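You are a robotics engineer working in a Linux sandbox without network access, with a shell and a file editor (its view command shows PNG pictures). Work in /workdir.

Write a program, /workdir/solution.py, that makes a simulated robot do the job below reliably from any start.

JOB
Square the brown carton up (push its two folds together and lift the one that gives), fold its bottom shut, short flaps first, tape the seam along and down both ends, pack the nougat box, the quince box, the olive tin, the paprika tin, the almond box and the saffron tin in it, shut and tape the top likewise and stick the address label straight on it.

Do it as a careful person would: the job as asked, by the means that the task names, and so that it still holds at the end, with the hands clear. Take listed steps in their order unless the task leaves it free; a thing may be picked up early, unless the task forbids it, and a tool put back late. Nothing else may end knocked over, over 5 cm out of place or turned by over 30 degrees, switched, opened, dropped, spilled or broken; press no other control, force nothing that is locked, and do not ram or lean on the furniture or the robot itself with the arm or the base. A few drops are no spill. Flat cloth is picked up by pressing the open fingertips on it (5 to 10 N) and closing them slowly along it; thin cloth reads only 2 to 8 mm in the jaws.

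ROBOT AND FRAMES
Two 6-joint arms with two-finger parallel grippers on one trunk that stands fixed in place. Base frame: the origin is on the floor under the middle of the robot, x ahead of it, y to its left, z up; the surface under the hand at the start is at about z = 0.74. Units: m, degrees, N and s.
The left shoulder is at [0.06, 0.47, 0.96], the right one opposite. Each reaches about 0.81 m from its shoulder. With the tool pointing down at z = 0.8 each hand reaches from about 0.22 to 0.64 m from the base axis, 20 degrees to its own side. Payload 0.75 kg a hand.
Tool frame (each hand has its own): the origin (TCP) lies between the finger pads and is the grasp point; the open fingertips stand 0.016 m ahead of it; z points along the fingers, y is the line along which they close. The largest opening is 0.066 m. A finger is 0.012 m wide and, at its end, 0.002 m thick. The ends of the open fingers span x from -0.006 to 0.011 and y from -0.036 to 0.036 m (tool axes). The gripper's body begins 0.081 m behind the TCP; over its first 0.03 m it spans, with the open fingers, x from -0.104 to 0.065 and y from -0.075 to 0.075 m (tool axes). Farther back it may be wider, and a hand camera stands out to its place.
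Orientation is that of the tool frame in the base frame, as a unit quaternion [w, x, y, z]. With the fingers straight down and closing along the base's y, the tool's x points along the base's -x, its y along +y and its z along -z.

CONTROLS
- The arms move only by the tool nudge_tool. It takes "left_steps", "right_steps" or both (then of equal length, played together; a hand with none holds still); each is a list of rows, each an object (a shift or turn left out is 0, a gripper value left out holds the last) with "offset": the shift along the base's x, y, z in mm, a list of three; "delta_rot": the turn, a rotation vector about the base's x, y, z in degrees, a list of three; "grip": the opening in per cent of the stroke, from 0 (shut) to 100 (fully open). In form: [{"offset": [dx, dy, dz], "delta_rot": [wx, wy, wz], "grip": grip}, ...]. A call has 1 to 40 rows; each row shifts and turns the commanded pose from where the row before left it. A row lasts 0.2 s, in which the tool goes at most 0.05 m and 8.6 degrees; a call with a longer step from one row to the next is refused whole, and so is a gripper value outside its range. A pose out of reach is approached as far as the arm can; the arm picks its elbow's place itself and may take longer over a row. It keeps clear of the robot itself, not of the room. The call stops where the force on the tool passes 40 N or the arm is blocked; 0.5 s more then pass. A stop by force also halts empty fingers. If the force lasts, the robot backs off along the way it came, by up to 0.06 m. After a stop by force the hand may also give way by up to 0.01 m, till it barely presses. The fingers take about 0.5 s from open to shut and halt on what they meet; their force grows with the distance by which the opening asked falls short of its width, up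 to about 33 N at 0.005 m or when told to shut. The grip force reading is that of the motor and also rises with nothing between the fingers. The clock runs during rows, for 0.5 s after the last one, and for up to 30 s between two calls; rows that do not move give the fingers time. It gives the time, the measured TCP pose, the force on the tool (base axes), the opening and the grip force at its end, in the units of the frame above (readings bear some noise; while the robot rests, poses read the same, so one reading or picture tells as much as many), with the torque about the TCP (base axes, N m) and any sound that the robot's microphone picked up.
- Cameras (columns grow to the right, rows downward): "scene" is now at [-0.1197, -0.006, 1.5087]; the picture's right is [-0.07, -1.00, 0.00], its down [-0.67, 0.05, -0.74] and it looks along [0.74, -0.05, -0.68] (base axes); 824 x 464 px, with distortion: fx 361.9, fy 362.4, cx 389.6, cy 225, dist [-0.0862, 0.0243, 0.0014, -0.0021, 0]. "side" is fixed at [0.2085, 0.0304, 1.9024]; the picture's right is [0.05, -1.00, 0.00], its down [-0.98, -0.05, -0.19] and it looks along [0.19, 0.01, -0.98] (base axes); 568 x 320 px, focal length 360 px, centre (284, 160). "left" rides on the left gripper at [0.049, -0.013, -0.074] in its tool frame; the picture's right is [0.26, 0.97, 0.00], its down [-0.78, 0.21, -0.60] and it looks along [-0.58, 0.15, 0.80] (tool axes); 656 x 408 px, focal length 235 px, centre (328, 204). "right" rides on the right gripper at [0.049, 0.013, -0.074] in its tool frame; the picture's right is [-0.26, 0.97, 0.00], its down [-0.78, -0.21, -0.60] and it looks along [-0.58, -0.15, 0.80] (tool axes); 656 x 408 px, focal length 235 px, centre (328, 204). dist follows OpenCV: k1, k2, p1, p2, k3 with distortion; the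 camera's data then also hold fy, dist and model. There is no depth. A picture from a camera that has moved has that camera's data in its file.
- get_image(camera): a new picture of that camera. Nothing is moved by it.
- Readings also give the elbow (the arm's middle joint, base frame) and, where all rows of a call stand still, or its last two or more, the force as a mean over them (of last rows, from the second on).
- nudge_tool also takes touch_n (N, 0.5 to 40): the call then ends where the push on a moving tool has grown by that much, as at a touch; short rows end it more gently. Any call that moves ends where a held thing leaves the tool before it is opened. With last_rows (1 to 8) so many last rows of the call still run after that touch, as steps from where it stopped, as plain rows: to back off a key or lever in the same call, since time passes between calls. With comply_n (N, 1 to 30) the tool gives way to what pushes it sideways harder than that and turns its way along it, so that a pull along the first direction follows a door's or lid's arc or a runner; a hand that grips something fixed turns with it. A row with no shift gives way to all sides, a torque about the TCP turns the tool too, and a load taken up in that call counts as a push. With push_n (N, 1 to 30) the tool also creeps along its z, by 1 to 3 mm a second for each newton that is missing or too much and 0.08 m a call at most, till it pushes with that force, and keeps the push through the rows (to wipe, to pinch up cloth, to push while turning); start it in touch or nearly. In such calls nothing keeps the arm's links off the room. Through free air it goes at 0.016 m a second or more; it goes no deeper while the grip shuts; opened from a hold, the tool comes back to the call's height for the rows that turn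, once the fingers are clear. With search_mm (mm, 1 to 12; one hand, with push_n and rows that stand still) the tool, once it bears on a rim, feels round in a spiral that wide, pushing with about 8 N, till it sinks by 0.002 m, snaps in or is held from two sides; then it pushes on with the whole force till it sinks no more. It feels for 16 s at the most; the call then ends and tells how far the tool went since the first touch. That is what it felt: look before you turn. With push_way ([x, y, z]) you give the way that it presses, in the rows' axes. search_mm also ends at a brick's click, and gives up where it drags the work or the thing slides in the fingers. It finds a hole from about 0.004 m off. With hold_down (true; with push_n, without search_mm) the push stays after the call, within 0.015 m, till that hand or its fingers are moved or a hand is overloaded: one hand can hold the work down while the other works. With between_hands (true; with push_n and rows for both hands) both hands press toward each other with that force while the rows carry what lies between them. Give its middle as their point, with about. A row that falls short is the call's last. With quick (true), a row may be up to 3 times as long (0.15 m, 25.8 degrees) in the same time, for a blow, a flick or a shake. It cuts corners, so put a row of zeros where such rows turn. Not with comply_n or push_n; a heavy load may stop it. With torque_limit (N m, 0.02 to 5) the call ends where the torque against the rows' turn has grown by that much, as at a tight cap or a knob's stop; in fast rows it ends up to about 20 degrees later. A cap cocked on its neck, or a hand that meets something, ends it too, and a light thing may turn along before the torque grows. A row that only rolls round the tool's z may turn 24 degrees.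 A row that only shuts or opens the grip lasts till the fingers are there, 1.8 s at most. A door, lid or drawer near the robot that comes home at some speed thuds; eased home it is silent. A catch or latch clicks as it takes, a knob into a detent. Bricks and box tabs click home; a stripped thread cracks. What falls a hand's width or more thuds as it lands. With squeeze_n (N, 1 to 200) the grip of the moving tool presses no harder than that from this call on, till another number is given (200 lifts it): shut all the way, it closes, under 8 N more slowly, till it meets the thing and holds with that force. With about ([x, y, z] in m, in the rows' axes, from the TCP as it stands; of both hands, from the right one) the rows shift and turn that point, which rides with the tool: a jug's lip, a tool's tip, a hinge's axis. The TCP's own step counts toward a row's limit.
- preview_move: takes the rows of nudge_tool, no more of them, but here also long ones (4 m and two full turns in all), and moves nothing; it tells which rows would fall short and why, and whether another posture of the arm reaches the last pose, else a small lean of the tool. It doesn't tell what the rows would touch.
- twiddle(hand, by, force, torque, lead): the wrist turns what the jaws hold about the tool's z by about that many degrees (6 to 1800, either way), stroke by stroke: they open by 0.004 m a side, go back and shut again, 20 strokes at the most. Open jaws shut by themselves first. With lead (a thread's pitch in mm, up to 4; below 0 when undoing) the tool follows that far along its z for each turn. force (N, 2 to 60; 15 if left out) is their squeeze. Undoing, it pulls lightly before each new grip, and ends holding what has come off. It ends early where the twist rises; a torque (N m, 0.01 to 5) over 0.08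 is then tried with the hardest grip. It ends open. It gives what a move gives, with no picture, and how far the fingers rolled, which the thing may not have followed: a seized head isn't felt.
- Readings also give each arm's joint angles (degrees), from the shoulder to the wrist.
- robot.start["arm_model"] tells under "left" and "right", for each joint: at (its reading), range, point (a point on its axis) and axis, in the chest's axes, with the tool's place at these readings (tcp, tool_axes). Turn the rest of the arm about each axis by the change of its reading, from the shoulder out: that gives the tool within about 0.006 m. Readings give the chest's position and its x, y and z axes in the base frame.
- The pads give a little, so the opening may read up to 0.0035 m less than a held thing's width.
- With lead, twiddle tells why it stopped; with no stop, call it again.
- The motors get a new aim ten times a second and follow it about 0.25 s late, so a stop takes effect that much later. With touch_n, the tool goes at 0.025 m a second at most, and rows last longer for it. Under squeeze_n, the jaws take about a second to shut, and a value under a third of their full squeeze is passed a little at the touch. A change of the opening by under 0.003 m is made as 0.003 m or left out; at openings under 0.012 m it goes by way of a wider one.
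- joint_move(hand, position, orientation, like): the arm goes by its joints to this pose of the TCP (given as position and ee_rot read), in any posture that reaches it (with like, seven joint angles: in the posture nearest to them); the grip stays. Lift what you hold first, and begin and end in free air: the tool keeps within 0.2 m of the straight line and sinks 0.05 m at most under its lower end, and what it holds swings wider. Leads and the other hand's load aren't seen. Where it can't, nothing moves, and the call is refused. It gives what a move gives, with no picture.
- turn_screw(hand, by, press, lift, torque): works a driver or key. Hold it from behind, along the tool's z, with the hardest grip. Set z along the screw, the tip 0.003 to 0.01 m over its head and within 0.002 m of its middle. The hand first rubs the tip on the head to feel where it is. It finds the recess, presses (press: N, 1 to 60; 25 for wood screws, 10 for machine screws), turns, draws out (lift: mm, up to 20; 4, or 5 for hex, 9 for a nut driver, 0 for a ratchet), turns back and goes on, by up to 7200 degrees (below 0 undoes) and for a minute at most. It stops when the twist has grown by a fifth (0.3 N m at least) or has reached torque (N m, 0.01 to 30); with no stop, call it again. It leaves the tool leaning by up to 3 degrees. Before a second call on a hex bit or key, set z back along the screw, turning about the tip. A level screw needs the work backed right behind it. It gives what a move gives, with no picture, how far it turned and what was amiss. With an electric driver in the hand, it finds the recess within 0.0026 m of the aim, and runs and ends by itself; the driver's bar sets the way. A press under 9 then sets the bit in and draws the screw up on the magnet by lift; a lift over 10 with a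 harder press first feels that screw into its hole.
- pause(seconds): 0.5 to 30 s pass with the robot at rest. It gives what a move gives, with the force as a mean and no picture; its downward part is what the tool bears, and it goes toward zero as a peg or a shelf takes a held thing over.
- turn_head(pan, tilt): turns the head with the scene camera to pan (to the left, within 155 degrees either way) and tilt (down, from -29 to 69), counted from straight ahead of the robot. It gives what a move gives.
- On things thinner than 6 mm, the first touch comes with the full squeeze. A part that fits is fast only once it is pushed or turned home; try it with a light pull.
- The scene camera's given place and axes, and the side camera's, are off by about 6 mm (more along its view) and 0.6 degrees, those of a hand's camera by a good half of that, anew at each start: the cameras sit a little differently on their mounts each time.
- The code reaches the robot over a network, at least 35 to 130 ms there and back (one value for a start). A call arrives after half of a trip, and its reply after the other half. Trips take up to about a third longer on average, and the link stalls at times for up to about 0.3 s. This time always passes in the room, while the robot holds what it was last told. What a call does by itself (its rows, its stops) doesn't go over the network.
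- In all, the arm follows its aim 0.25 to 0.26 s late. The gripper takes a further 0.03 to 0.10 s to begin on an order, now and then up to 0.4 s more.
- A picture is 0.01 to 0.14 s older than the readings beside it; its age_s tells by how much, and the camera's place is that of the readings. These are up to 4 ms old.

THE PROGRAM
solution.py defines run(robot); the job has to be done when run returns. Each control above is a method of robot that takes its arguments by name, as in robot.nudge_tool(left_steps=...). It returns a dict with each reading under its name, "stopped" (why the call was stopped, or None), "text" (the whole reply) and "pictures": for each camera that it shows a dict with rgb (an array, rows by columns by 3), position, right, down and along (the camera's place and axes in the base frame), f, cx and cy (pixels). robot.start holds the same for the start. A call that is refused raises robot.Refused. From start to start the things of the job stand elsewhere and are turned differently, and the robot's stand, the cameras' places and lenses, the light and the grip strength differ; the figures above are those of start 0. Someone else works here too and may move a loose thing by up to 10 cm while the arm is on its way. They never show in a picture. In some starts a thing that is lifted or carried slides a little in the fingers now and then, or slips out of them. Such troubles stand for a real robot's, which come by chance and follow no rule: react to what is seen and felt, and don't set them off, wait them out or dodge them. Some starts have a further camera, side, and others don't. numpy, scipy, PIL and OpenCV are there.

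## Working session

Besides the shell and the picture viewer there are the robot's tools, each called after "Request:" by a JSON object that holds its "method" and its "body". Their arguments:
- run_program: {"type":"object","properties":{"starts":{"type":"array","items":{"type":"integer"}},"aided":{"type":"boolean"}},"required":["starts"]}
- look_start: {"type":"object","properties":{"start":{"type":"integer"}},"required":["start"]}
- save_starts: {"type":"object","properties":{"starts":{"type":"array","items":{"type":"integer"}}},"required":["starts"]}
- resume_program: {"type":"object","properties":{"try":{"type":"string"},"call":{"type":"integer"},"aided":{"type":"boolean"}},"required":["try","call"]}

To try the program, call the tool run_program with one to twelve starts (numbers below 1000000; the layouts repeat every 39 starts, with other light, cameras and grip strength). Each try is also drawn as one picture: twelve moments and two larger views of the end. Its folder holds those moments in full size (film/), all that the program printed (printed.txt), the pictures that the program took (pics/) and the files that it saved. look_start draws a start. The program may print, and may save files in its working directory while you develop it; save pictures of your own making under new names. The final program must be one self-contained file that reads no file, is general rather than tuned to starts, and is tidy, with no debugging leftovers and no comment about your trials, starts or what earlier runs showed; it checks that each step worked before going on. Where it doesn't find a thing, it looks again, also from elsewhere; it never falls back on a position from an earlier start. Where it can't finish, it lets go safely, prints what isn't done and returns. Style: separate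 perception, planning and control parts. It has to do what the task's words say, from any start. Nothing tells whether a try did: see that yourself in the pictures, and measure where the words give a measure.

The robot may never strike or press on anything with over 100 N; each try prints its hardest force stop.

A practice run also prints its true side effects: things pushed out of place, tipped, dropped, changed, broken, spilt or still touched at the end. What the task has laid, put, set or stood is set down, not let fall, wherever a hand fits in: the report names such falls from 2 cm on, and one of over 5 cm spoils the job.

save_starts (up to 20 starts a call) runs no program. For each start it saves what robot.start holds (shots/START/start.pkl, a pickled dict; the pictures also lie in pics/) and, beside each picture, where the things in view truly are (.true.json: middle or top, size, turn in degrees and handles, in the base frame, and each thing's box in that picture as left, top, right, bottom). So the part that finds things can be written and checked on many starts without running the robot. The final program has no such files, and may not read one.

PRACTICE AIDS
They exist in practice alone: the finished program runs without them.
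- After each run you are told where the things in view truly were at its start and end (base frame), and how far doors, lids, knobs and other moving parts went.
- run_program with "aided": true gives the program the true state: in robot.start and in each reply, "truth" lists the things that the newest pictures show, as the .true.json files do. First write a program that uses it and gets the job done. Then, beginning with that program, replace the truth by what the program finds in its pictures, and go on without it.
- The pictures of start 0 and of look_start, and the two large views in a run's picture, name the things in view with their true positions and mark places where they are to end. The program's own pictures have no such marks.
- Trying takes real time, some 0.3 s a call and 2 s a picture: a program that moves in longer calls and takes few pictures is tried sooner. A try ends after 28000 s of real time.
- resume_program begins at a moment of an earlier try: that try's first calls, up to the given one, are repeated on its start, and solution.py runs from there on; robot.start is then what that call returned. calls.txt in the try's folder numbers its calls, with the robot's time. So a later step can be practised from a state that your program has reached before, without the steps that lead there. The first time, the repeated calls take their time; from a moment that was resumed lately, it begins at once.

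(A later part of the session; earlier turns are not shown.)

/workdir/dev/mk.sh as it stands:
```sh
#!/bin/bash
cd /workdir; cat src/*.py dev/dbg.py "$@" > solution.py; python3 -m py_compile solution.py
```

```bash
cd /workdir && wc src/*.py dev/harness.py && cat mk.sh && cat src/g_job.py
```

```text
   212   1001   6900 src/a_base.py
   344   2372  18533 src/b_vision.py
   385   2447  18871 src/c_things.py
    90    523   4696 src/d_eyes.py
   649   4857  33019 src/e_plan.py
   253   1331  11415 src/f_ctrl.py
   772   3345  35656 src/g_job.py
   149    784  11316 dev/harness.py
  2854  16660 140406 total
#!/bin/bash
# mk.sh "UNTIL=..;RESUME=('run',call);TRUTH=..;VERBOSE=.."
cd /workdir; (cat src/*.py dev/harness.py; echo "UNTIL=99;RESUME=None;TRUTH=1;VERBOSE=1"; echo "$1") > solution.py; python3 -m pyflakes solution.py 2>/dev/null | grep -v "imported but\|redefinition" ; python3 -c "compile(open('solution.py').read(),'s','exec')"


# ======================================================================================
# Control: moving about, looking, and keeping track of the things
# ======================================================================================

SURE = 0.45
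MOVED = 0.015
TAPE_SHOWS = 0.04


class Slipped(Failure):
    """A thing no longer sits in the hand as it should."""


class Worker:
    """The robot with its eyes, and what it knows of the room."""

    def __init__(self, robot):
        self.robot, self.body, self.eyes, self.room = robot, Body(robot), Eyes(robot.start), Room()
        self.arms = self.body.arms
        self.loads, self.taken = dict.fromkeys(HANDS), dict.fromkeys(HANDS)
        self.carton = self.gun = self.label = None
        self.goods = {}

    def balls(self, hand):
        arm = self.arms[hand]
        return arm_balls(hand, arm.q + arm.zero, arm.opening, self.loads[hand])

    def gap_at(self, hand, but=(), opening=None):
        """A function that tells how much room a list of postures of this arm has."""
        other, opening = self.balls(OTHER[hand]), self.arms[hand].opening if opening is None else opening

        def gap(postures):
            balls = np.concatenate([arm_balls(hand, q, opening, self.loads[hand]) for q in postures])
            return min(self.room.gaps(balls, but).min(), 1 if OTHER[hand] in but else between(balls, other).min())
        return gap

    def go_to(self, hand, q, opening=None, **options):
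        """Takes an arm round everything to this posture."""
        arm = self.arms[hand]
        gap_at = self.gap_at(hand, opening=max(arm.opening, opening or 0))
        for _ in range(3):
            way = route(hand, arm.wanted + arm.zero, q, gap_at)
            if self.carrying(self.body.travel({hand: way}, grip=None if opening is None else {hand: opening}, **options)):
                return
        raise Failure(f"the {hand} arm is held up on its way")

    def park(self, *hands):
        for hand in hands:
            self.go_to(hand, PARK[hand])

    def approach(self, hand, strokes, opening=None, flips=(False,), but=()):
        """Takes the hand to the start of the best of these strokes; returns which that is."""
        gap_at = self.gap_at(hand, ("carton", "table", *but), opening)
        margin, index, q = best_stroke(hand, strokes, gap_at, self.arms[hand].q, flips)
        if margin < -25:
            raise Failure(f"the {hand} hand has no room to work")
        self.go_to(hand, q, opening)
        return index

    def line_up(self, plan, see, openings, flips=None, but=()):
        """Takes the hands to where their strokes begin, and looks whether the thing is still in its place.

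        plan() gives the strokes that each hand may choose from; see() tells how far the thing has moved.
        """
        for _ in range(4):
            ways = plan()
            chosen = {h: self.approach(h, strokes, openings[h], (flips or {}).get(h, (False,)), (*ways, *but))
                      for h, strokes in ways.items()}
            if see() < MOVED:
                return {h: strokes[chosen[h]] for h, strokes in plan().items()}
        raise Failure("the thing does not stay in its place")

    def follow(self, strokes, first=0, last=None, **options):
        """Goes through some stops of each hand's stroke; False if the hands were held up."""
        stops = {h: stroke[first:last] for h, stroke in strokes.items()}
        return self.carrying(self.body.move({h: [pose for pose, _ in s] for h, s in stops.items()},
                                            {h: [push for _, push in s] for h, s in stops.items()}, **options))

    def carrying(self, outcome):
        """Passes the outcome of a move on, unless a hand has lost its load in it."""
        for hand, arm in self.arms.items():
            if self.loads[hand] is not None and (arm.opening < 0.012 or not outcome and self.body.grip(hand, 0) < 0.012):
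                self.loads[hand] = self.taken[hand] = None
                raise Slipped(f"the {hand} hand has lost what it held")
        return outcome

    def work(self, strokes, first=0, last=None, step=0.008, **options):
        """Likewise, in touch with something."""
        return self.follow(strokes, first, last, step=step, free=False, **options)

    def back_off(self, hand, *offsets):
        """The hand stops pressing and goes through these offsets from where it is."""
        return self.follow({hand: [stop(self.arms[hand].goal + offset) for offset in (0 * Z, *offsets)]}, step=0.015)

    def grasp(self, strokes, force, load=None):
        """Shuts the hand on a thing, at stop 2 of its stroke."""
        (hand, stroke), = strokes.items()
        self.body.grip(hand, 0, squeeze_n=force)
        self.loads[hand], self.taken[hand] = load, stroke

    def release(self, hand, opening):
        self.loads[hand] = self.taken[hand] = None
        self.body.grip(hand, opening)

    def let_go(self):
        """Puts back what the hands hold, and takes them out of the way."""
        for hand in reversed(HANDS):
            with contextlib.suppress(Failure, self.robot.Refused):
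                self.back_off(hand, Z * 0.04)
            with contextlib.suppress(Failure, self.robot.Refused):
                if self.taken[hand]:
                    strokes = {hand: self.taken[hand][::-1]}
                    self.approach(hand, [strokes[hand]], flips=(False, True), but=set(self.room.things) - {"platform"})
                    self.work(strokes, 1, -2)
                    self.release(hand, self.arms[hand].opening + 0.014)
                    self.follow(strokes, -2)
                self.park(hand)

    def hold(self, seconds):
        self.body.take(self.robot.pause(seconds=seconds))

    def look(self, name="scene", hiding=HANDS):
        picture = self.robot.get_image(camera=name)["pictures"][name]
        read = {h: arm.q for h, arm in self.arms.items()}
        return self.eyes.view(name, picture, read, np.concatenate([self.balls(h) for h in hiding]))

    def look_closely(self, hand, points, height=0.2, offsets=(0.05, 0.12), aside=0):
        """A picture of these points by the hand's camera."""
        postures = viewpoints(hand, self.eyes.mounts[hand], np.atleast_2d(points), (height, height + 0.05), offsets,
                              self.gap_at(hand), aside)
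        if not postures:
            raise Failure(f"the {hand} camera finds no place to look from")
        self.go_to(hand, min(postures, key=lambda q: norm(q - self.arms[hand].q)), rest=1)
        return self.look(hand)

    def idle_hand(self):
        return min(HANDS, key=lambda h: norm(self.arms[h].push) + bool(self.taken[h]))

    def seek(self, name, find, view, hand, middle):
        """What find makes of the view or, if that is not sure, of what the hand sees from above."""
        thing, score = find(view)
        for height in (0.33, 0.24):
            if score < SURE:
                thing, score = max((thing, score), find(self.look_closely(hand, middle, height)), key=lambda item: item[1])
        if score < SURE / 2:
            raise Failure(f"the {name} is not to be seen")
        return thing

    def note_carton(self, carton):
        self.carton, self.room.things["carton"] = carton, carton.parts()

    def note_gun(self, gun):
        self.gun, self.room.things["gun"] = gun, whole_gun(gun)

    def note_feeder(self, parts):
        self.label, self.room.things["feeder"] = parts[0], parts

    def note_goods(self, name, box):
        self.goods[name], self.room.things[name] = box, [box]

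    def see_carton(self, flaps=None, radius=0.02):
        """Looks at the carton; returns how far it is from where it was expected."""
        expected, view = self.carton, self.look()
        carton, backing = find_carton(expected, view, radius, flaps)
        if backing < SURE:
            carton, backing = max((carton, backing), find_carton(expected, view, 0.13, flaps), key=lambda item: item[1])
        if backing < SURE / 2:
            carton = self.seek("carton", lambda v: find_carton(expected, v, 0.13, flaps), self.look(), self.idle_hand(), expected.middle)
        self.note_carton(carton)
        return carton.gap(expected)

    def see_which(self, *expected):
        """Notes the carton as the first of these that the picture bears out about as well as any."""
        view = self.look()
        for radius in (0.04, 0.15):
            found = [find_carton(guess, view, radius) for guess in expected]
            best = max(backing for _, backing in found)
            if best > 0.75:
                break
        self.note_carton(next(carton for carton, backing in found if backing > best - 0.05))
        return self.carton

    def see_lying_carton(self):
        self.note_carton(find_lying_carton(self.carton, self.look())[0])

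    def see_gun(self):
        expected = self.gun @ GUN_CENTRE
        gun, score = find_gun(self.look(), expected, 0.13)
        if norm(gun @ GUN_CENTRE - expected) < 0.025 or score < SURE:
            return 0
        self.note_gun(gun)
        self.see_gun_closely()
        return norm(gun @ GUN_CENTRE - expected)

    def see_gun_closely(self):
        for _ in range(3):
            middle, view = self.gun @ GUN_CENTRE, self.look_closely("right", self.gun @ GUN_BALLS[:, :3], 0.22)
            gun, backing = gun_close_up(self.gun, view)
            if backing > SURE:
                return self.note_gun(gun)
            self.park("right")
            self.note_gun(self.seek("tape gun", lambda v: find_gun(v, middle, 0.2), self.look(), "right", middle))

    def see_goods(self, name):
        expected = self.goods[name]
        others = [box for other, box in self.goods.items() if other != name]
        box, score = box_close_up(expected, self.look("left"), others)
        if score < SURE:
            box, score = find_goods(name, self.look(), expected.pose.p, 0.15, expected.pose.p[2] - expected.half[2])
        self.note_goods(name, box)
        return norm(box.pose.p - expected.pose.p) + 0.0005 * abs(wrap(yaw_of(box.pose) - yaw_of(expected.pose), 180))

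    def see_feeder_closely(self):
        middle = self.label.pose.p
        view = self.look_closely("right", middle, 0.2)
        self.note_feeder(self.seek("label feeder", lambda v: find_feeder([v], middle, 0.13), view, "right", middle))

    def see_feeder(self):
        parts, backing = feeder_close_up(self.label, self.look("right"))
        if backing < SURE:
            self.see_feeder_closely()
            return MOVED
        self.note_feeder(parts)
        return 0

    def see_gun_in_hand(self, on_lid=False):
        """Notes how the gun sits in the jaws now; raises Slipped if it cannot be worked with like that."""
        arm = self.arms["right"]
        gun, score = find_held_gun(arm.pose @ self.grip.inverse(), self.grip.p, self.look(hiding=("left",)), self.carton.parts())
        if score > 0.5:
            gap = gun.p[2] - self.carton.top[2] - ROLLER
            self.grip = (gun - Z * min(gap, 0.004) * on_lid).inverse() @ arm.pose
        if self.grip.p[2] > GUN_GRIP.p[2] + 0.014 or self.grip.gap(GUN_GRIP)[1] > 16:
            raise Slipped("the tape gun has slid in the hand")


# ======================================================================================
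# Control: the steps of the job
# ======================================================================================

def one_way(strokes):
    return {hand: [stroke] for hand, stroke in strokes.items()}


def both(value):
    return dict.fromkeys(HANDS, value)


class Job(Worker):
    """Each step checks its own result, and raises Failure if it cannot be had."""

    def survey(self):
        """Finds the things, and from the flat carton the errors of cameras and joints."""
        self.room.things["unknown"] = [block((0, -1, 0), (1, 1, 0.82))]
        self.park(*HANDS)
        self.body.take(self.robot.turn_head(pan=0, tilt=52))
        view = self.look()
        for _ in range(3):
            carton = self.seek("flat carton", find_flat_carton, view, "left", vec(0.42, 0.05, TABLE))
            views = [view] + [v for hand in HANDS for v in self.look_around(hand, carton.middle)] + [self.look()]
            view = views[-1]
            if norm(find_flat_carton(view)[0].middle - carton.middle) < 0.004:
                break
        carton, _ = self.eyes.calibrate(carton, views)
        turned = by_its_creases(carton, views)
        self.note_carton(carton if turned is carton else self.eyes.calibrate(turned, views)[0])
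        for hand in HANDS:
            self.arms[hand].zero = self.eyes.zero(hand)
        self.find_the_rest(self.look())
        del self.room.things["unknown"]
        self.see_gun_closely()
        self.gun_home, self.grip = self.gun, GUN_GRIP
        self.park(*HANDS)

    def look_around(self, hand, target):
        postures = viewpoints(hand, self.eyes.mounts[hand], target[None], (0.26, 0.34), (0.08, 0.2), self.gap_at(hand))
        views = []
        for q in shortest_tour(self.arms[hand].q, self.eyes.telling_postures(hand, postures[::len(postures) // 60 or 1], 8)):
            self.go_to(hand, q, rest=1)
            views.append(self.look(hand))
        self.park(hand)
        return views

    def find_the_rest(self, view):
        leaflet, score = find_leaflet(view)
        if score > 0.6:
            self.room.things["leaflet"] = leaflet
        board = self.room.things["board"] = self.seek("board", find_board, view, "left", vec(0.48, 0.38, TABLE))
        middle = board[0].pose.p
        for name in GOODS:
            self.note_goods(name, self.seek(name, lambda v: find_goods(name, v, middle, 0.17, TABLE + BOARD[2]), view, "left", middle))
        middle = vec(0.43, -0.28, TABLE)
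        self.note_gun(self.seek("tape gun", lambda v: find_gun(v, middle, 0.22), view, "right", middle))
        middle = vec(0.48, -0.45, TABLE)
        self.note_feeder(self.seek("label feeder", lambda v: find_feeder([v], middle, 0.18), view, "right", middle))

    def lay_ready(self):
        """Drags the flat carton to where both its folds can be pushed."""
        for _ in range(7):
            self.note_carton(self.carton.moved((*self.carton.numbers[:2], wrap(self.carton.yaw + 90) - 90)))
            goal = squaring_place(self.room, self.carton)
            if self.carton.gap(goal) < MOVED:
< truncated lines 318-452 >
...0, 75) if bottom))
            self.see_carton({FAR: (-20, 92), NEAR: (-20, 92)})
            if min(self.carton.flaps[[FAR, NEAR]]) > 78:
                return
        raise Failure("the short flaps do not stay folded")

    def shut_bottom(self):
        self.fold_short_flaps()
        self.shut_long_flaps()

    def fold_long_flaps(self, last):
        strokes = self.line_up(lambda: {h: closing(self.carton, h, last) for h in HANDS}, self.see_carton, both(0))
        self.follow(strokes, 1, 3)
        self.body.settle(*HANDS)
        self.work(strokes, 3)

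    def raise_long_flaps(self):
        for _ in range(3):
            self.fold_long_flaps(RAISED)
            self.note_carton(self.carton.with_flaps({LEFT: 7, RIGHT: 7}))
            self.park(*HANDS)
            self.see_carton(dict.fromkeys((LEFT, RIGHT), (-90, 30)), 0.04)
            if min(self.carton.flaps[[LEFT, RIGHT]]) > -35:
                return

    def shut_long_flaps(self):
        """Leaves the left hand holding both down."""
        for _ in range(4):
            self.bring_to(taping_station, 33)
            self.fold_long_flaps(90)
            self.note_carton(self.carton.with_flaps(dict.fromkeys(range(4), 90)))
            self.span_long_flaps()
            self.back_off("right", Z * 0.05 - self.carton.w * 0.04, Z * 0.08 - self.carton.w * 0.1)
            self.see_carton()
            miss = self.arms["left"].pose.p - spanning(self.carton)[-1][0].p
            if abs(miss @ self.carton.w) < 0.012 and miss[2] < 0.006:
                return
            self.let_flaps_back()
            self.park(*HANDS)
            self.see_carton(dict.fromkeys((LEFT, RIGHT), (0, 90)), 0.04)
        raise Failure("the long flaps do not shut")

    def let_flaps_back(self):
        left, rest = self.arms["left"].goal, sprung_back(self.carton)
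        self.follow({"left": [stop(left + flap_arc(self.carton, a) + Z * 0.02 * (a < rest)) for a in (70, rest + 10, rest - 15)]},
                    step=0.012)
        self.note_carton(self.carton.with_flaps({LEFT: rest + 5}))

    def span_long_flaps(self):
        """The left hand takes both flaps over."""
        self.let_flaps_back()
        strokes = {"left": spanning(self.carton)}
        self.approach("left", [strokes["left"]], 0.066, but=("right",))
        self.follow(strokes, 1, 2)
        self.body.settle("left")
        self.work(strokes, 2)
        self.note_carton(self.carton.with_flaps({LEFT: 90}))

    def take_gun(self):
        strokes = self.line_up(lambda: {"right": [fetching_gun(self.gun, GUN_GRIP)]}, self.see_gun, {"right": 0.036},
                               {"right": (False, True)}, ("gun",))
        self.follow(strokes, 1, 2)
        self.body.settle("right")
        self.follow(strokes, 2, 3, step=0.012)
        self.body.settle("right")
        self.grasp(strokes, 200, GUN_LOAD)
        self.grip = GUN_GRIP - X * GUN_SAG
        del self.room.things["gun"]
        self.work(strokes, 3, step=0.02)

    def put_gun_down(self):
        """Lays the gun in its place, if it is still in the hand, and looks where it lies."""
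        arm = self.arms["right"]
        with contextlib.suppress(Slipped):
            if self.loads["right"] is not None:
                strokes = {"right": fetching_gun(self.gun_home, self.grip + X * GUN_SAG)[::-1]}
                self.approach("right", [strokes["right"]], flips=(False, True))
                self.follow(strokes, 1, 2)
                self.body.settle("right")
                self.work(strokes, 2, 4, step=0.006)
        gun = arm.pose @ self.grip.inverse()
        self.note_gun(lying_gun((*(gun @ GUN_CENTRE)[:2], yaw_of(gun))))
        self.release("right", 0.036)
        self.follow({"right": [stop(arm.goal - arm.goal.R[:, 2] * back + Z * up) for back, up in ((0.035, 0), (0.06, 0.03))]})
        self.see_gun_closely()

    def put_gun_back(self):
        for _ in range(4):
            self.put_gun_down()
            if norm(self.gun @ GUN_CENTRE - self.gun_home @ GUN_CENTRE) < 0.03 and self.gun.gap(self.gun_home)[1] < 18:
                return self.park("right")
            with contextlib.suppress(Slipped):
                self.take_gun()
        raise Failure("the tape gun does not come back to its place")

    def roll(self, leg, lead=0, step=0.008):
        holding = self.arms["left"].pose.p
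        self.work({"right": taping(self.carton, self.grip, leg, lead=lead)}, step=step)
        if norm(self.arms["left"].pose.p - holding) > 0.012:
            raise Slipped("the carton has given way under the tape gun")

    def steer(self, leg):
        """Puts the roller where this leg ends, however the gun has moved in the jaws."""
        for _ in range(3):
            self.see_gun_in_hand()
            end = taping(self.carton, self.grip, leg)[-1:]
            if norm((end[0][0] @ self.grip.inverse()).p - (self.arms["right"].pose @ self.grip.inverse()).p) < 0.006:
                return
            self.work({"right": end})

    def press_on(self, legs, way, force):
        """Leads the roller into an end of the carton, so that the wrist feels it all along; returns how far it is led."""
        arm, lead = self.arms["right"], 0.009
        free, lever = arm.twist, cross((arm.pose @ self.grip.inverse()).p - arm.pose.p, way) @ arm.pose.R[:, 2]
        for leg in legs:
            for _ in range(4):
                self.roll(leg, lead)
                lack = force - (free - arm.twist) / lever
                if -2.5 < lack < 0.8 or lack > 0 and lead > 0.018:
                    break
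                lead += np.clip(lack / 350, -0.004, 0.005)
        return lead

    def ready_gun(self):
        """Brings the gun over the far end, with a new grip if it slides on the way."""
        for _ in range(5):
            try:
                self.take_gun()
                self.approach("right", [taping(self.carton, self.grip, *TAPING)], but=("left",))
                self.body.settle("right")
                return self.steer("over the far end")
            except Slipped:
                self.put_gun_down()
        raise Failure("the tape gun does not stay in the hand")

    def lay_tape(self):
        """One strip, without lifting the roller."""
        self.roll("behind the far end", step=0.015)
        self.steer("behind the far end")
        self.roll("up the far end", self.press_on(["onto the far end"], -self.carton.u, 4.6))
        self.roll("to the left hand")
        self.see_gun_in_hand(True)
        self.pin()
        for leg in ("past the middle", "to the near edge"):
            self.roll(leg)
            self.see_gun_in_hand(True)
        self.roll("round the near edge")
        self.steer("round the near edge")
        self.press_on([("near end", depth) for depth in NEAR_DEPTHS], self.carton.u, 3.6)
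        self.roll("off", step=0.015)

    def tape(self):
        for _ in range(4):
            self.ready_gun()
            try:
                self.lay_tape()
            except Slipped:
                with contextlib.suppress(Slipped):
                    self.lift_gun_off()
            self.back_off("left", self.carton.w * 0.04 + Z * 0.04)
            self.park("left")
            self.put_gun_back()
            self.see_carton(radius=0.04)
            if self.is_taped():
                return
            self.see_carton(dict.fromkeys((LEFT, RIGHT), (10, 90)), 0.04)
            self.shut_long_flaps()
        raise Failure("the tape does not take")

    def lift_gun_off(self):
        roller = (self.arms["right"].pose @ self.grip.inverse()).p - self.carton.top
        out = self.carton.u * np.sign(roller @ self.carton.u) * 0.012 * (roller[2] < 0)
        self.back_off("right", out, out + Z * (0.06 - roller[2]))

    def is_taped(self):
        c, view = self.carton, self.look()
        if min(tape_on_lid(c, view), tape_on_end(c, view, NEAR)) < TAPE_SHOWS:
            return False
        view = self.look_closely("left", c.top + c.u * 0.109 - Z * 0.025, 0.08, (0.02, 0.05), c.u * 0.14 + c.w * 0.07)
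        self.park("left")
        return tape_on_end(c, view, FAR) > TAPE_SHOWS

    def pin(self):
        """The left hand makes way for the tape gun."""
        left = self.arms["left"].goal
        self.follow({"left": [stop(left), stop(left + Z * 0.015 + self.carton.w * 0.03), pinning(self.carton)[0]]})
        self.body.grip("left", 0.012)
        self.see_carton()
        self.work({"left": pinning(self.carton)}, 1)

    def turn_over(self):
        self.bring_to(packing_station, 33)
        goal = packing_station(self.room, self.carton)
        strokes = self.line_up(lambda: one_way(turning_over(self.carton, goal)), self.see_carton,
                               {"left": 0.066, "right": 0}, {"left": (True,)})
        self.follow(strokes, 1, 2)
        self.body.settle(*HANDS)
        self.work(strokes, 2, 4, step=0.004)
        self.work(strokes, 4, -3, step=0.012, turn=5)
        self.follow(strokes, -3)
        self.note_carton(Carton(*goal.numbers[:3], 180 - self.carton.corner, UPRIGHT))
        self.park(*HANDS)
        self.see_carton(dict.fromkeys(range(4), (-24, 24)), 0.04)

    def splay(self):
        strokes = self.line_up(lambda: {h: [splaying(self.carton, h)] for h in HANDS}, self.see_carton, both(0.03))
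        self.follow(strokes, 1, 2)
        self.body.settle(*HANDS)
        self.work(strokes, 2, 11)
        self.body.insist(*HANDS)
        self.hold(4)
        self.work(strokes, 11, -1, step=0.012)
        self.follow(strokes, -1)
        self.note_carton(self.carton.with_flaps({LEFT: -73, RIGHT: -73}))
        self.park(*HANDS)
        self.see_carton({LEFT: (-110, 20), RIGHT: (-110, 20)})

    def take_goods(self, name):
        width = 2 * self.goods[name].half[1]
        strokes = self.line_up(lambda: {"left": picking(name, self.goods[name])}, lambda: self.see_goods(name),
                               {"left": min(width + 0.018, 0.066)}, but=(name,))
        self.follow(strokes, 1, 2)
        self.body.settle("left")
        self.follow(strokes, 2, 3, step=0.012)
        self.grasp(strokes, 10, goods_load(name, self.goods[name].half))
        del self.room.things[name]
        self.follow(strokes, 3, step=0.02)

    def stow(self, name):
        half, arm = self.goods[name].half, self.arms["left"]
        for _ in range(3):
            strokes = self.line_up(lambda: {"left": [stowing(name, half, self.carton)]}, self.see_carton, {"left": None})
            self.body.settle("left")
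            self.follow(strokes, 1, 2, step=0.02)
            self.work(strokes, 2, 4, step=0.01)
            if norm(arm.pose.p - strokes["left"][3][0].p) < 0.012 or arm.pose.p[2] < self.carton.top[2] - 0.025:
                self.release("left", 2 * half[1] + 0.008)
                self.follow(strokes, 4, step=0.02)
                del self.goods[name]
                return
            self.follow(strokes, 5, step=0.02)
        raise Failure(f"the {name} does not go in")

    def find_dropped(self, name):
        """It may have come to lie on any face."""
        under = self.arms["left"].pose.p
        self.back_off("left", Z * 0.03)
        self.park("left")
        view, (long, wide, high) = self.look(), GOODS[name][0]
        found = [find_goods(name, view, under, 0.2, TABLE + foot, (max(a, b), min(a, b), c))
                 for foot in (0, BOARD[2]) for a, b, c in ((long, wide, high), (long, high, wide), (wide, high, long))]
        box, score = max(found, key=lambda item: item[1])
        if score < SURE:
            raise Failure(f"the {name} is lost")
        self.note_goods(name, box)

    def pack(self, name):
        for _ in range(4):
            try:
                self.take_goods(name)
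                return self.stow(name)
            except Slipped:
                self.find_dropped(name)
        raise Failure(f"the {name} does not stay in the hand")

    def pack_all(self):
        self.splay()
        for name in GOODS:
            self.pack(name)
        self.park("left")

    def shut_top(self):
        self.fold_short_flaps()
        self.raise_long_flaps()
        self.shut_long_flaps()

    def take_label(self):
        """Returns how the label lies in the hand: which side is up, and how far it is turned."""
        self.see_feeder_closely()
        for _ in range(4):
            strokes = self.line_up(lambda: {"right": peeling(self.label)}, self.see_feeder, {"right": 0.03},
                                   {"right": (False, True)}, ("feeder",))
            self.follow(strokes, 1, 2)
            self.body.settle("right")
            self.follow(strokes, 2, 3, step=0.01)
            self.body.settle("right")
            tool = self.arms["right"].pose
            self.grasp(strokes, 200)
            self.work(strokes, 3, 4, step=0.006)
            self.follow(strokes, 4, step=0.015)
            self.park("right")
            if not is_white(self.look(), self.label.pose @ (X * 0.02)):
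                return np.sign(tool.R[2, 1]), atan2d(tool.R[1, 2], tool.R[0, 2]) - yaw_of(self.label.pose)
            self.release("right", 0.03)
        raise Failure("the label does not come off")

    def stick_label(self):
        side, skew = self.take_label()
        strokes = self.line_up(lambda: {"right": laying(self.carton, side, skew)}, self.see_carton, {"right": None},
                               {"right": (False, True)})
        self.follow(strokes, 1, 2)
        self.body.settle("right")
        self.work(strokes, 2, 6, step=0.005)
        self.approach("left", [dabbing(self.carton, 0.02)], 0.02, but=("right",))
        self.work({"left": dabbing(self.carton, 0.02)}, 1, 4, step=0.005)
        self.release("right", 0.008)
        self.work(strokes, 6, 7, step=0.005)
        self.follow(strokes, 7)
        self.work({"left": dabbing(self.carton, 0.02)}, 4)
        for along in (-0.03, -0.018, 0.008, 0.03):
            self.work({"left": dabbing(self.carton, along)}, 1)
        self.back_off("left", Z * 0.03)
        self.park(*HANDS)
        if not is_white(self.look(), self.carton.top + self.carton.w * LABEL_ASIDE + self.carton.u * 0.01):
            raise Failure("the label is not on the lid")

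    def steps(self):
        return [("finding the things", self.survey), ("squaring the carton up", self.square_up),
                ("standing it bottom up", self.stand_up), ("folding the bottom shut", self.shut_bottom),
                ("taping the bottom", self.tape), ("turning the carton over", self.turn_over),
                ("packing the goods", self.pack_all), ("folding the top shut", self.shut_top),
                ("taping the top", self.tape), ("sticking the label on", self.stick_label)]


def run(robot):
    job = Job(robot)
    steps = job.steps()
    try:
        while steps:
            steps[0][1]()
            del steps[0]
    except (Failure, robot.Refused) as failure:
        job.let_go()
        print(f"Stopped because {failure}. Not done: {', '.join(name for name, _ in steps)}.")
```

```bash
cd /workdir && sed -n 312,456p src/g_job.py
```

```text
            self.work(strokes, 2, -2)
            self.follow(strokes, -2)
            self.note_carton(next_place())
            self.see_carton(radius=0.06)

    def square_up(self):
        for _ in range(5):
            if self.carton.corner < 25:
                self.lay_ready()
                self.pop_open()
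            else:
                self.take_folds()
            self.overbend(15)
            self.see_lying_carton()
            if self.carton.corner > 85:
                return
        raise Failure("the carton does not stay square")

    def pop_open(self):
        strokes = self.line_up(lambda: one_way(popping(self.carton)), self.see_carton, both(0.066))
        self.follow(strokes, 1, 2)
        self.body.settle(*HANDS)
        self.follow(strokes, 2, 3)
        self.work(strokes, 3, 5, step=0.005)
        span = norm(self.arms["left"].pose.p - self.arms["right"].pose.p)
        for i in range(5, len(strokes["left"])):
            self.work(strokes, i, i + 1, step=0.005)
            if norm(self.arms["left"].pose.p - self.arms["right"].pose.p) < span - 0.008:
                break
        self.work(squeezing(self.carton, [(35, 0.003, 6), (45, 0.003, 5)]), turn=3)

    def take_folds(self):
        def plan():
            strokes = squeezing(self.carton, [(self.carton.corner, lead, 0) for lead in (-0.025, 0.002)])
            return {hand: [led_in(stroke, Z * 0.05)] for hand, stroke in strokes.items()}

        self.work(self.line_up(plan, self.see_carton, both(0.066)), 1)

    def overbend(self, seconds):
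        """Holds the carton well past square, so that it springs back to square."""
        start = max(55, self.carton.corner)
        self.work(squeezing(self.carton, [(a, 0.002, 3) for a in np.linspace(start, 138, 9)]), step=0.012, turn=4)
        self.hold(seconds)
        back = squeezing(self.carton, [(a, 0.003, 0) for a in np.linspace(125, start + 10, 6)] + [(start, 0, 0), (start, -0.02, 0)])
        self.work(back, step=0.012, turn=4)
        self.body.move({hand: self.arms[hand].goal + Z * 0.1 for hand in HANDS})
        self.note_carton(Carton(*(self.carton.middle - self.carton.u * 0.02 * cosd(self.carton.corner))[:2], self.carton.yaw, 90, LYING))
        self.park(*HANDS)

    def stand_up(self):
        """Stands the carton with its bottom up."""
        for _ in range(3):
            lying, goal = self.carton, folding_place(self.room, self.carton)
            strokes = self.line_up(lambda: {"right": standing_up(self.carton, goal)}, self.see_carton, {"right": 0.04})
            self.follow(strokes, 1, 2, step=0.015)
            self.work(strokes, 2, 3, step=0.005, grip={"right": 0}, rest=2)
            self.work(strokes, 3, -1, step=0.03)
            self.body.grip("right", 0.03)
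            self.follow(strokes, -1)
            self.note_carton(goal)
            self.park("right")
            if self.see_which(goal, lying).stance == ON_FLAPS:
                return
        raise Failure("the carton does not stand")

    def shift(self, goal):
        """Slides the empty carton along by a raised flap."""
        strokes = self.line_up(lambda: {"left": shifting(self.carton, goal)}, self.see_carton, {"left": 0.03})
        self.follow(strokes, 1, 2)
        self.body.grip("left", 0, squeeze_n=200)
        self.work(strokes, 2, -1, step=0.015)
        self.body.grip("left", 0.03)
        self.follow(strokes, -1)

    def clasp(self, goal):
        strokes = self.line_up(lambda: one_way(clasping(self.carton, goal)), self.see_carton, both(0.066), {"left": (True, False)})
        self.follow(strokes, 1, 2)
        self.work(strokes, 2, -2, turn=2)
        self.follow(strokes, -2)

    def bring_to(self, place, yaw):
        """Slides the standing carton till it is where this planner wants it, its x pointing about this way."""
        for _ in range(3):
            self.note_carton(self.carton.facing(yaw))
            goal = self.carton.moved(place(self.room, self.carton).numbers[:3])
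            if self.carton.gap(goal) < 0.012:
                return
            (self.shift if goal.stance == ON_FLAPS and max(goal.flaps[[LEFT, RIGHT]]) < 60 else self.clasp)(goal)
            self.note_carton(goal)
            self.park(*HANDS)
            self.see_carton(radius=0.04)

    def true_up(self):
        """The short flaps pass between the long ones only if the walls stand square."""
        beyond, lack = 4, 0
        for _ in range(5):
            self.bring_to(folding_place, -90)
            before, lack = lack, 90 - self.carton.corner
            if abs(lack) < 2:
                return
            if before:
                beyond = min(beyond + abs(lack), 40) if lack * before > 0 else 0
            strokes = self.line_up(lambda: {h: truing(self.carton, h, beyond) for h in HANDS}, self.see_carton, both(0.046),
                                   both((False, True)))
            self.follow(strokes, 1, 2)
            self.body.settle(*HANDS)
            self.work(strokes, 2, 4, step=0.005)
            self.follow(strokes, 4)
            self.park(*HANDS)
            self.see_which(*(self.carton.opened(corner) for corner in (90, 82, self.carton.corner)))

    def fold_short_flaps(self):
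        bottom = self.carton.stance == ON_FLAPS
        for _ in range(4):
            if bottom:
                self.true_up()
            strokes = self.line_up(lambda: {h: [overfolding(self.carton, h, short_side(self.carton, h))] for h in HANDS},
                                   self.see_carton, both(0.03 * bottom))
            self.follow(strokes, 1, 2)
            self.body.settle(*HANDS)
            self.work(strokes, 2, 9, step=0.006)
            self.body.insist(*HANDS)
            self.hold(15)
            self.work(strokes, 9, -1, step=0.01)
            self.follow(strokes, -1)
            self.park(*HANDS)
            self.see_which(*(self.carton.with_flaps({FAR: far, NEAR: near}) for far in (83, 0) for near in (83, 0)),
                           *(self.carton.opened(corner) for corner in (60, 75) if bottom))
            self.see_carton({FAR: (-20, 92), NEAR: (-20, 92)})
            if min(self.carton.flaps[[FAR, NEAR]]) > 78:
                return
        raise Failure("the short flaps do not stay folded")

    def shut_bottom(self):
        self.fold_short_flaps()
        self.shut_long_flaps()

    def fold_long_flaps(self, last):
        strokes = self.line_up(lambda: {h: closing(self.carton, h, last) for h in HANDS}, self.see_carton, both(0))
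        self.follow(strokes, 1, 3)
        self.body.settle(*HANDS)
        self.work(strokes, 3)

    def raise_long_flaps(self):
        for _ in range(3):
```

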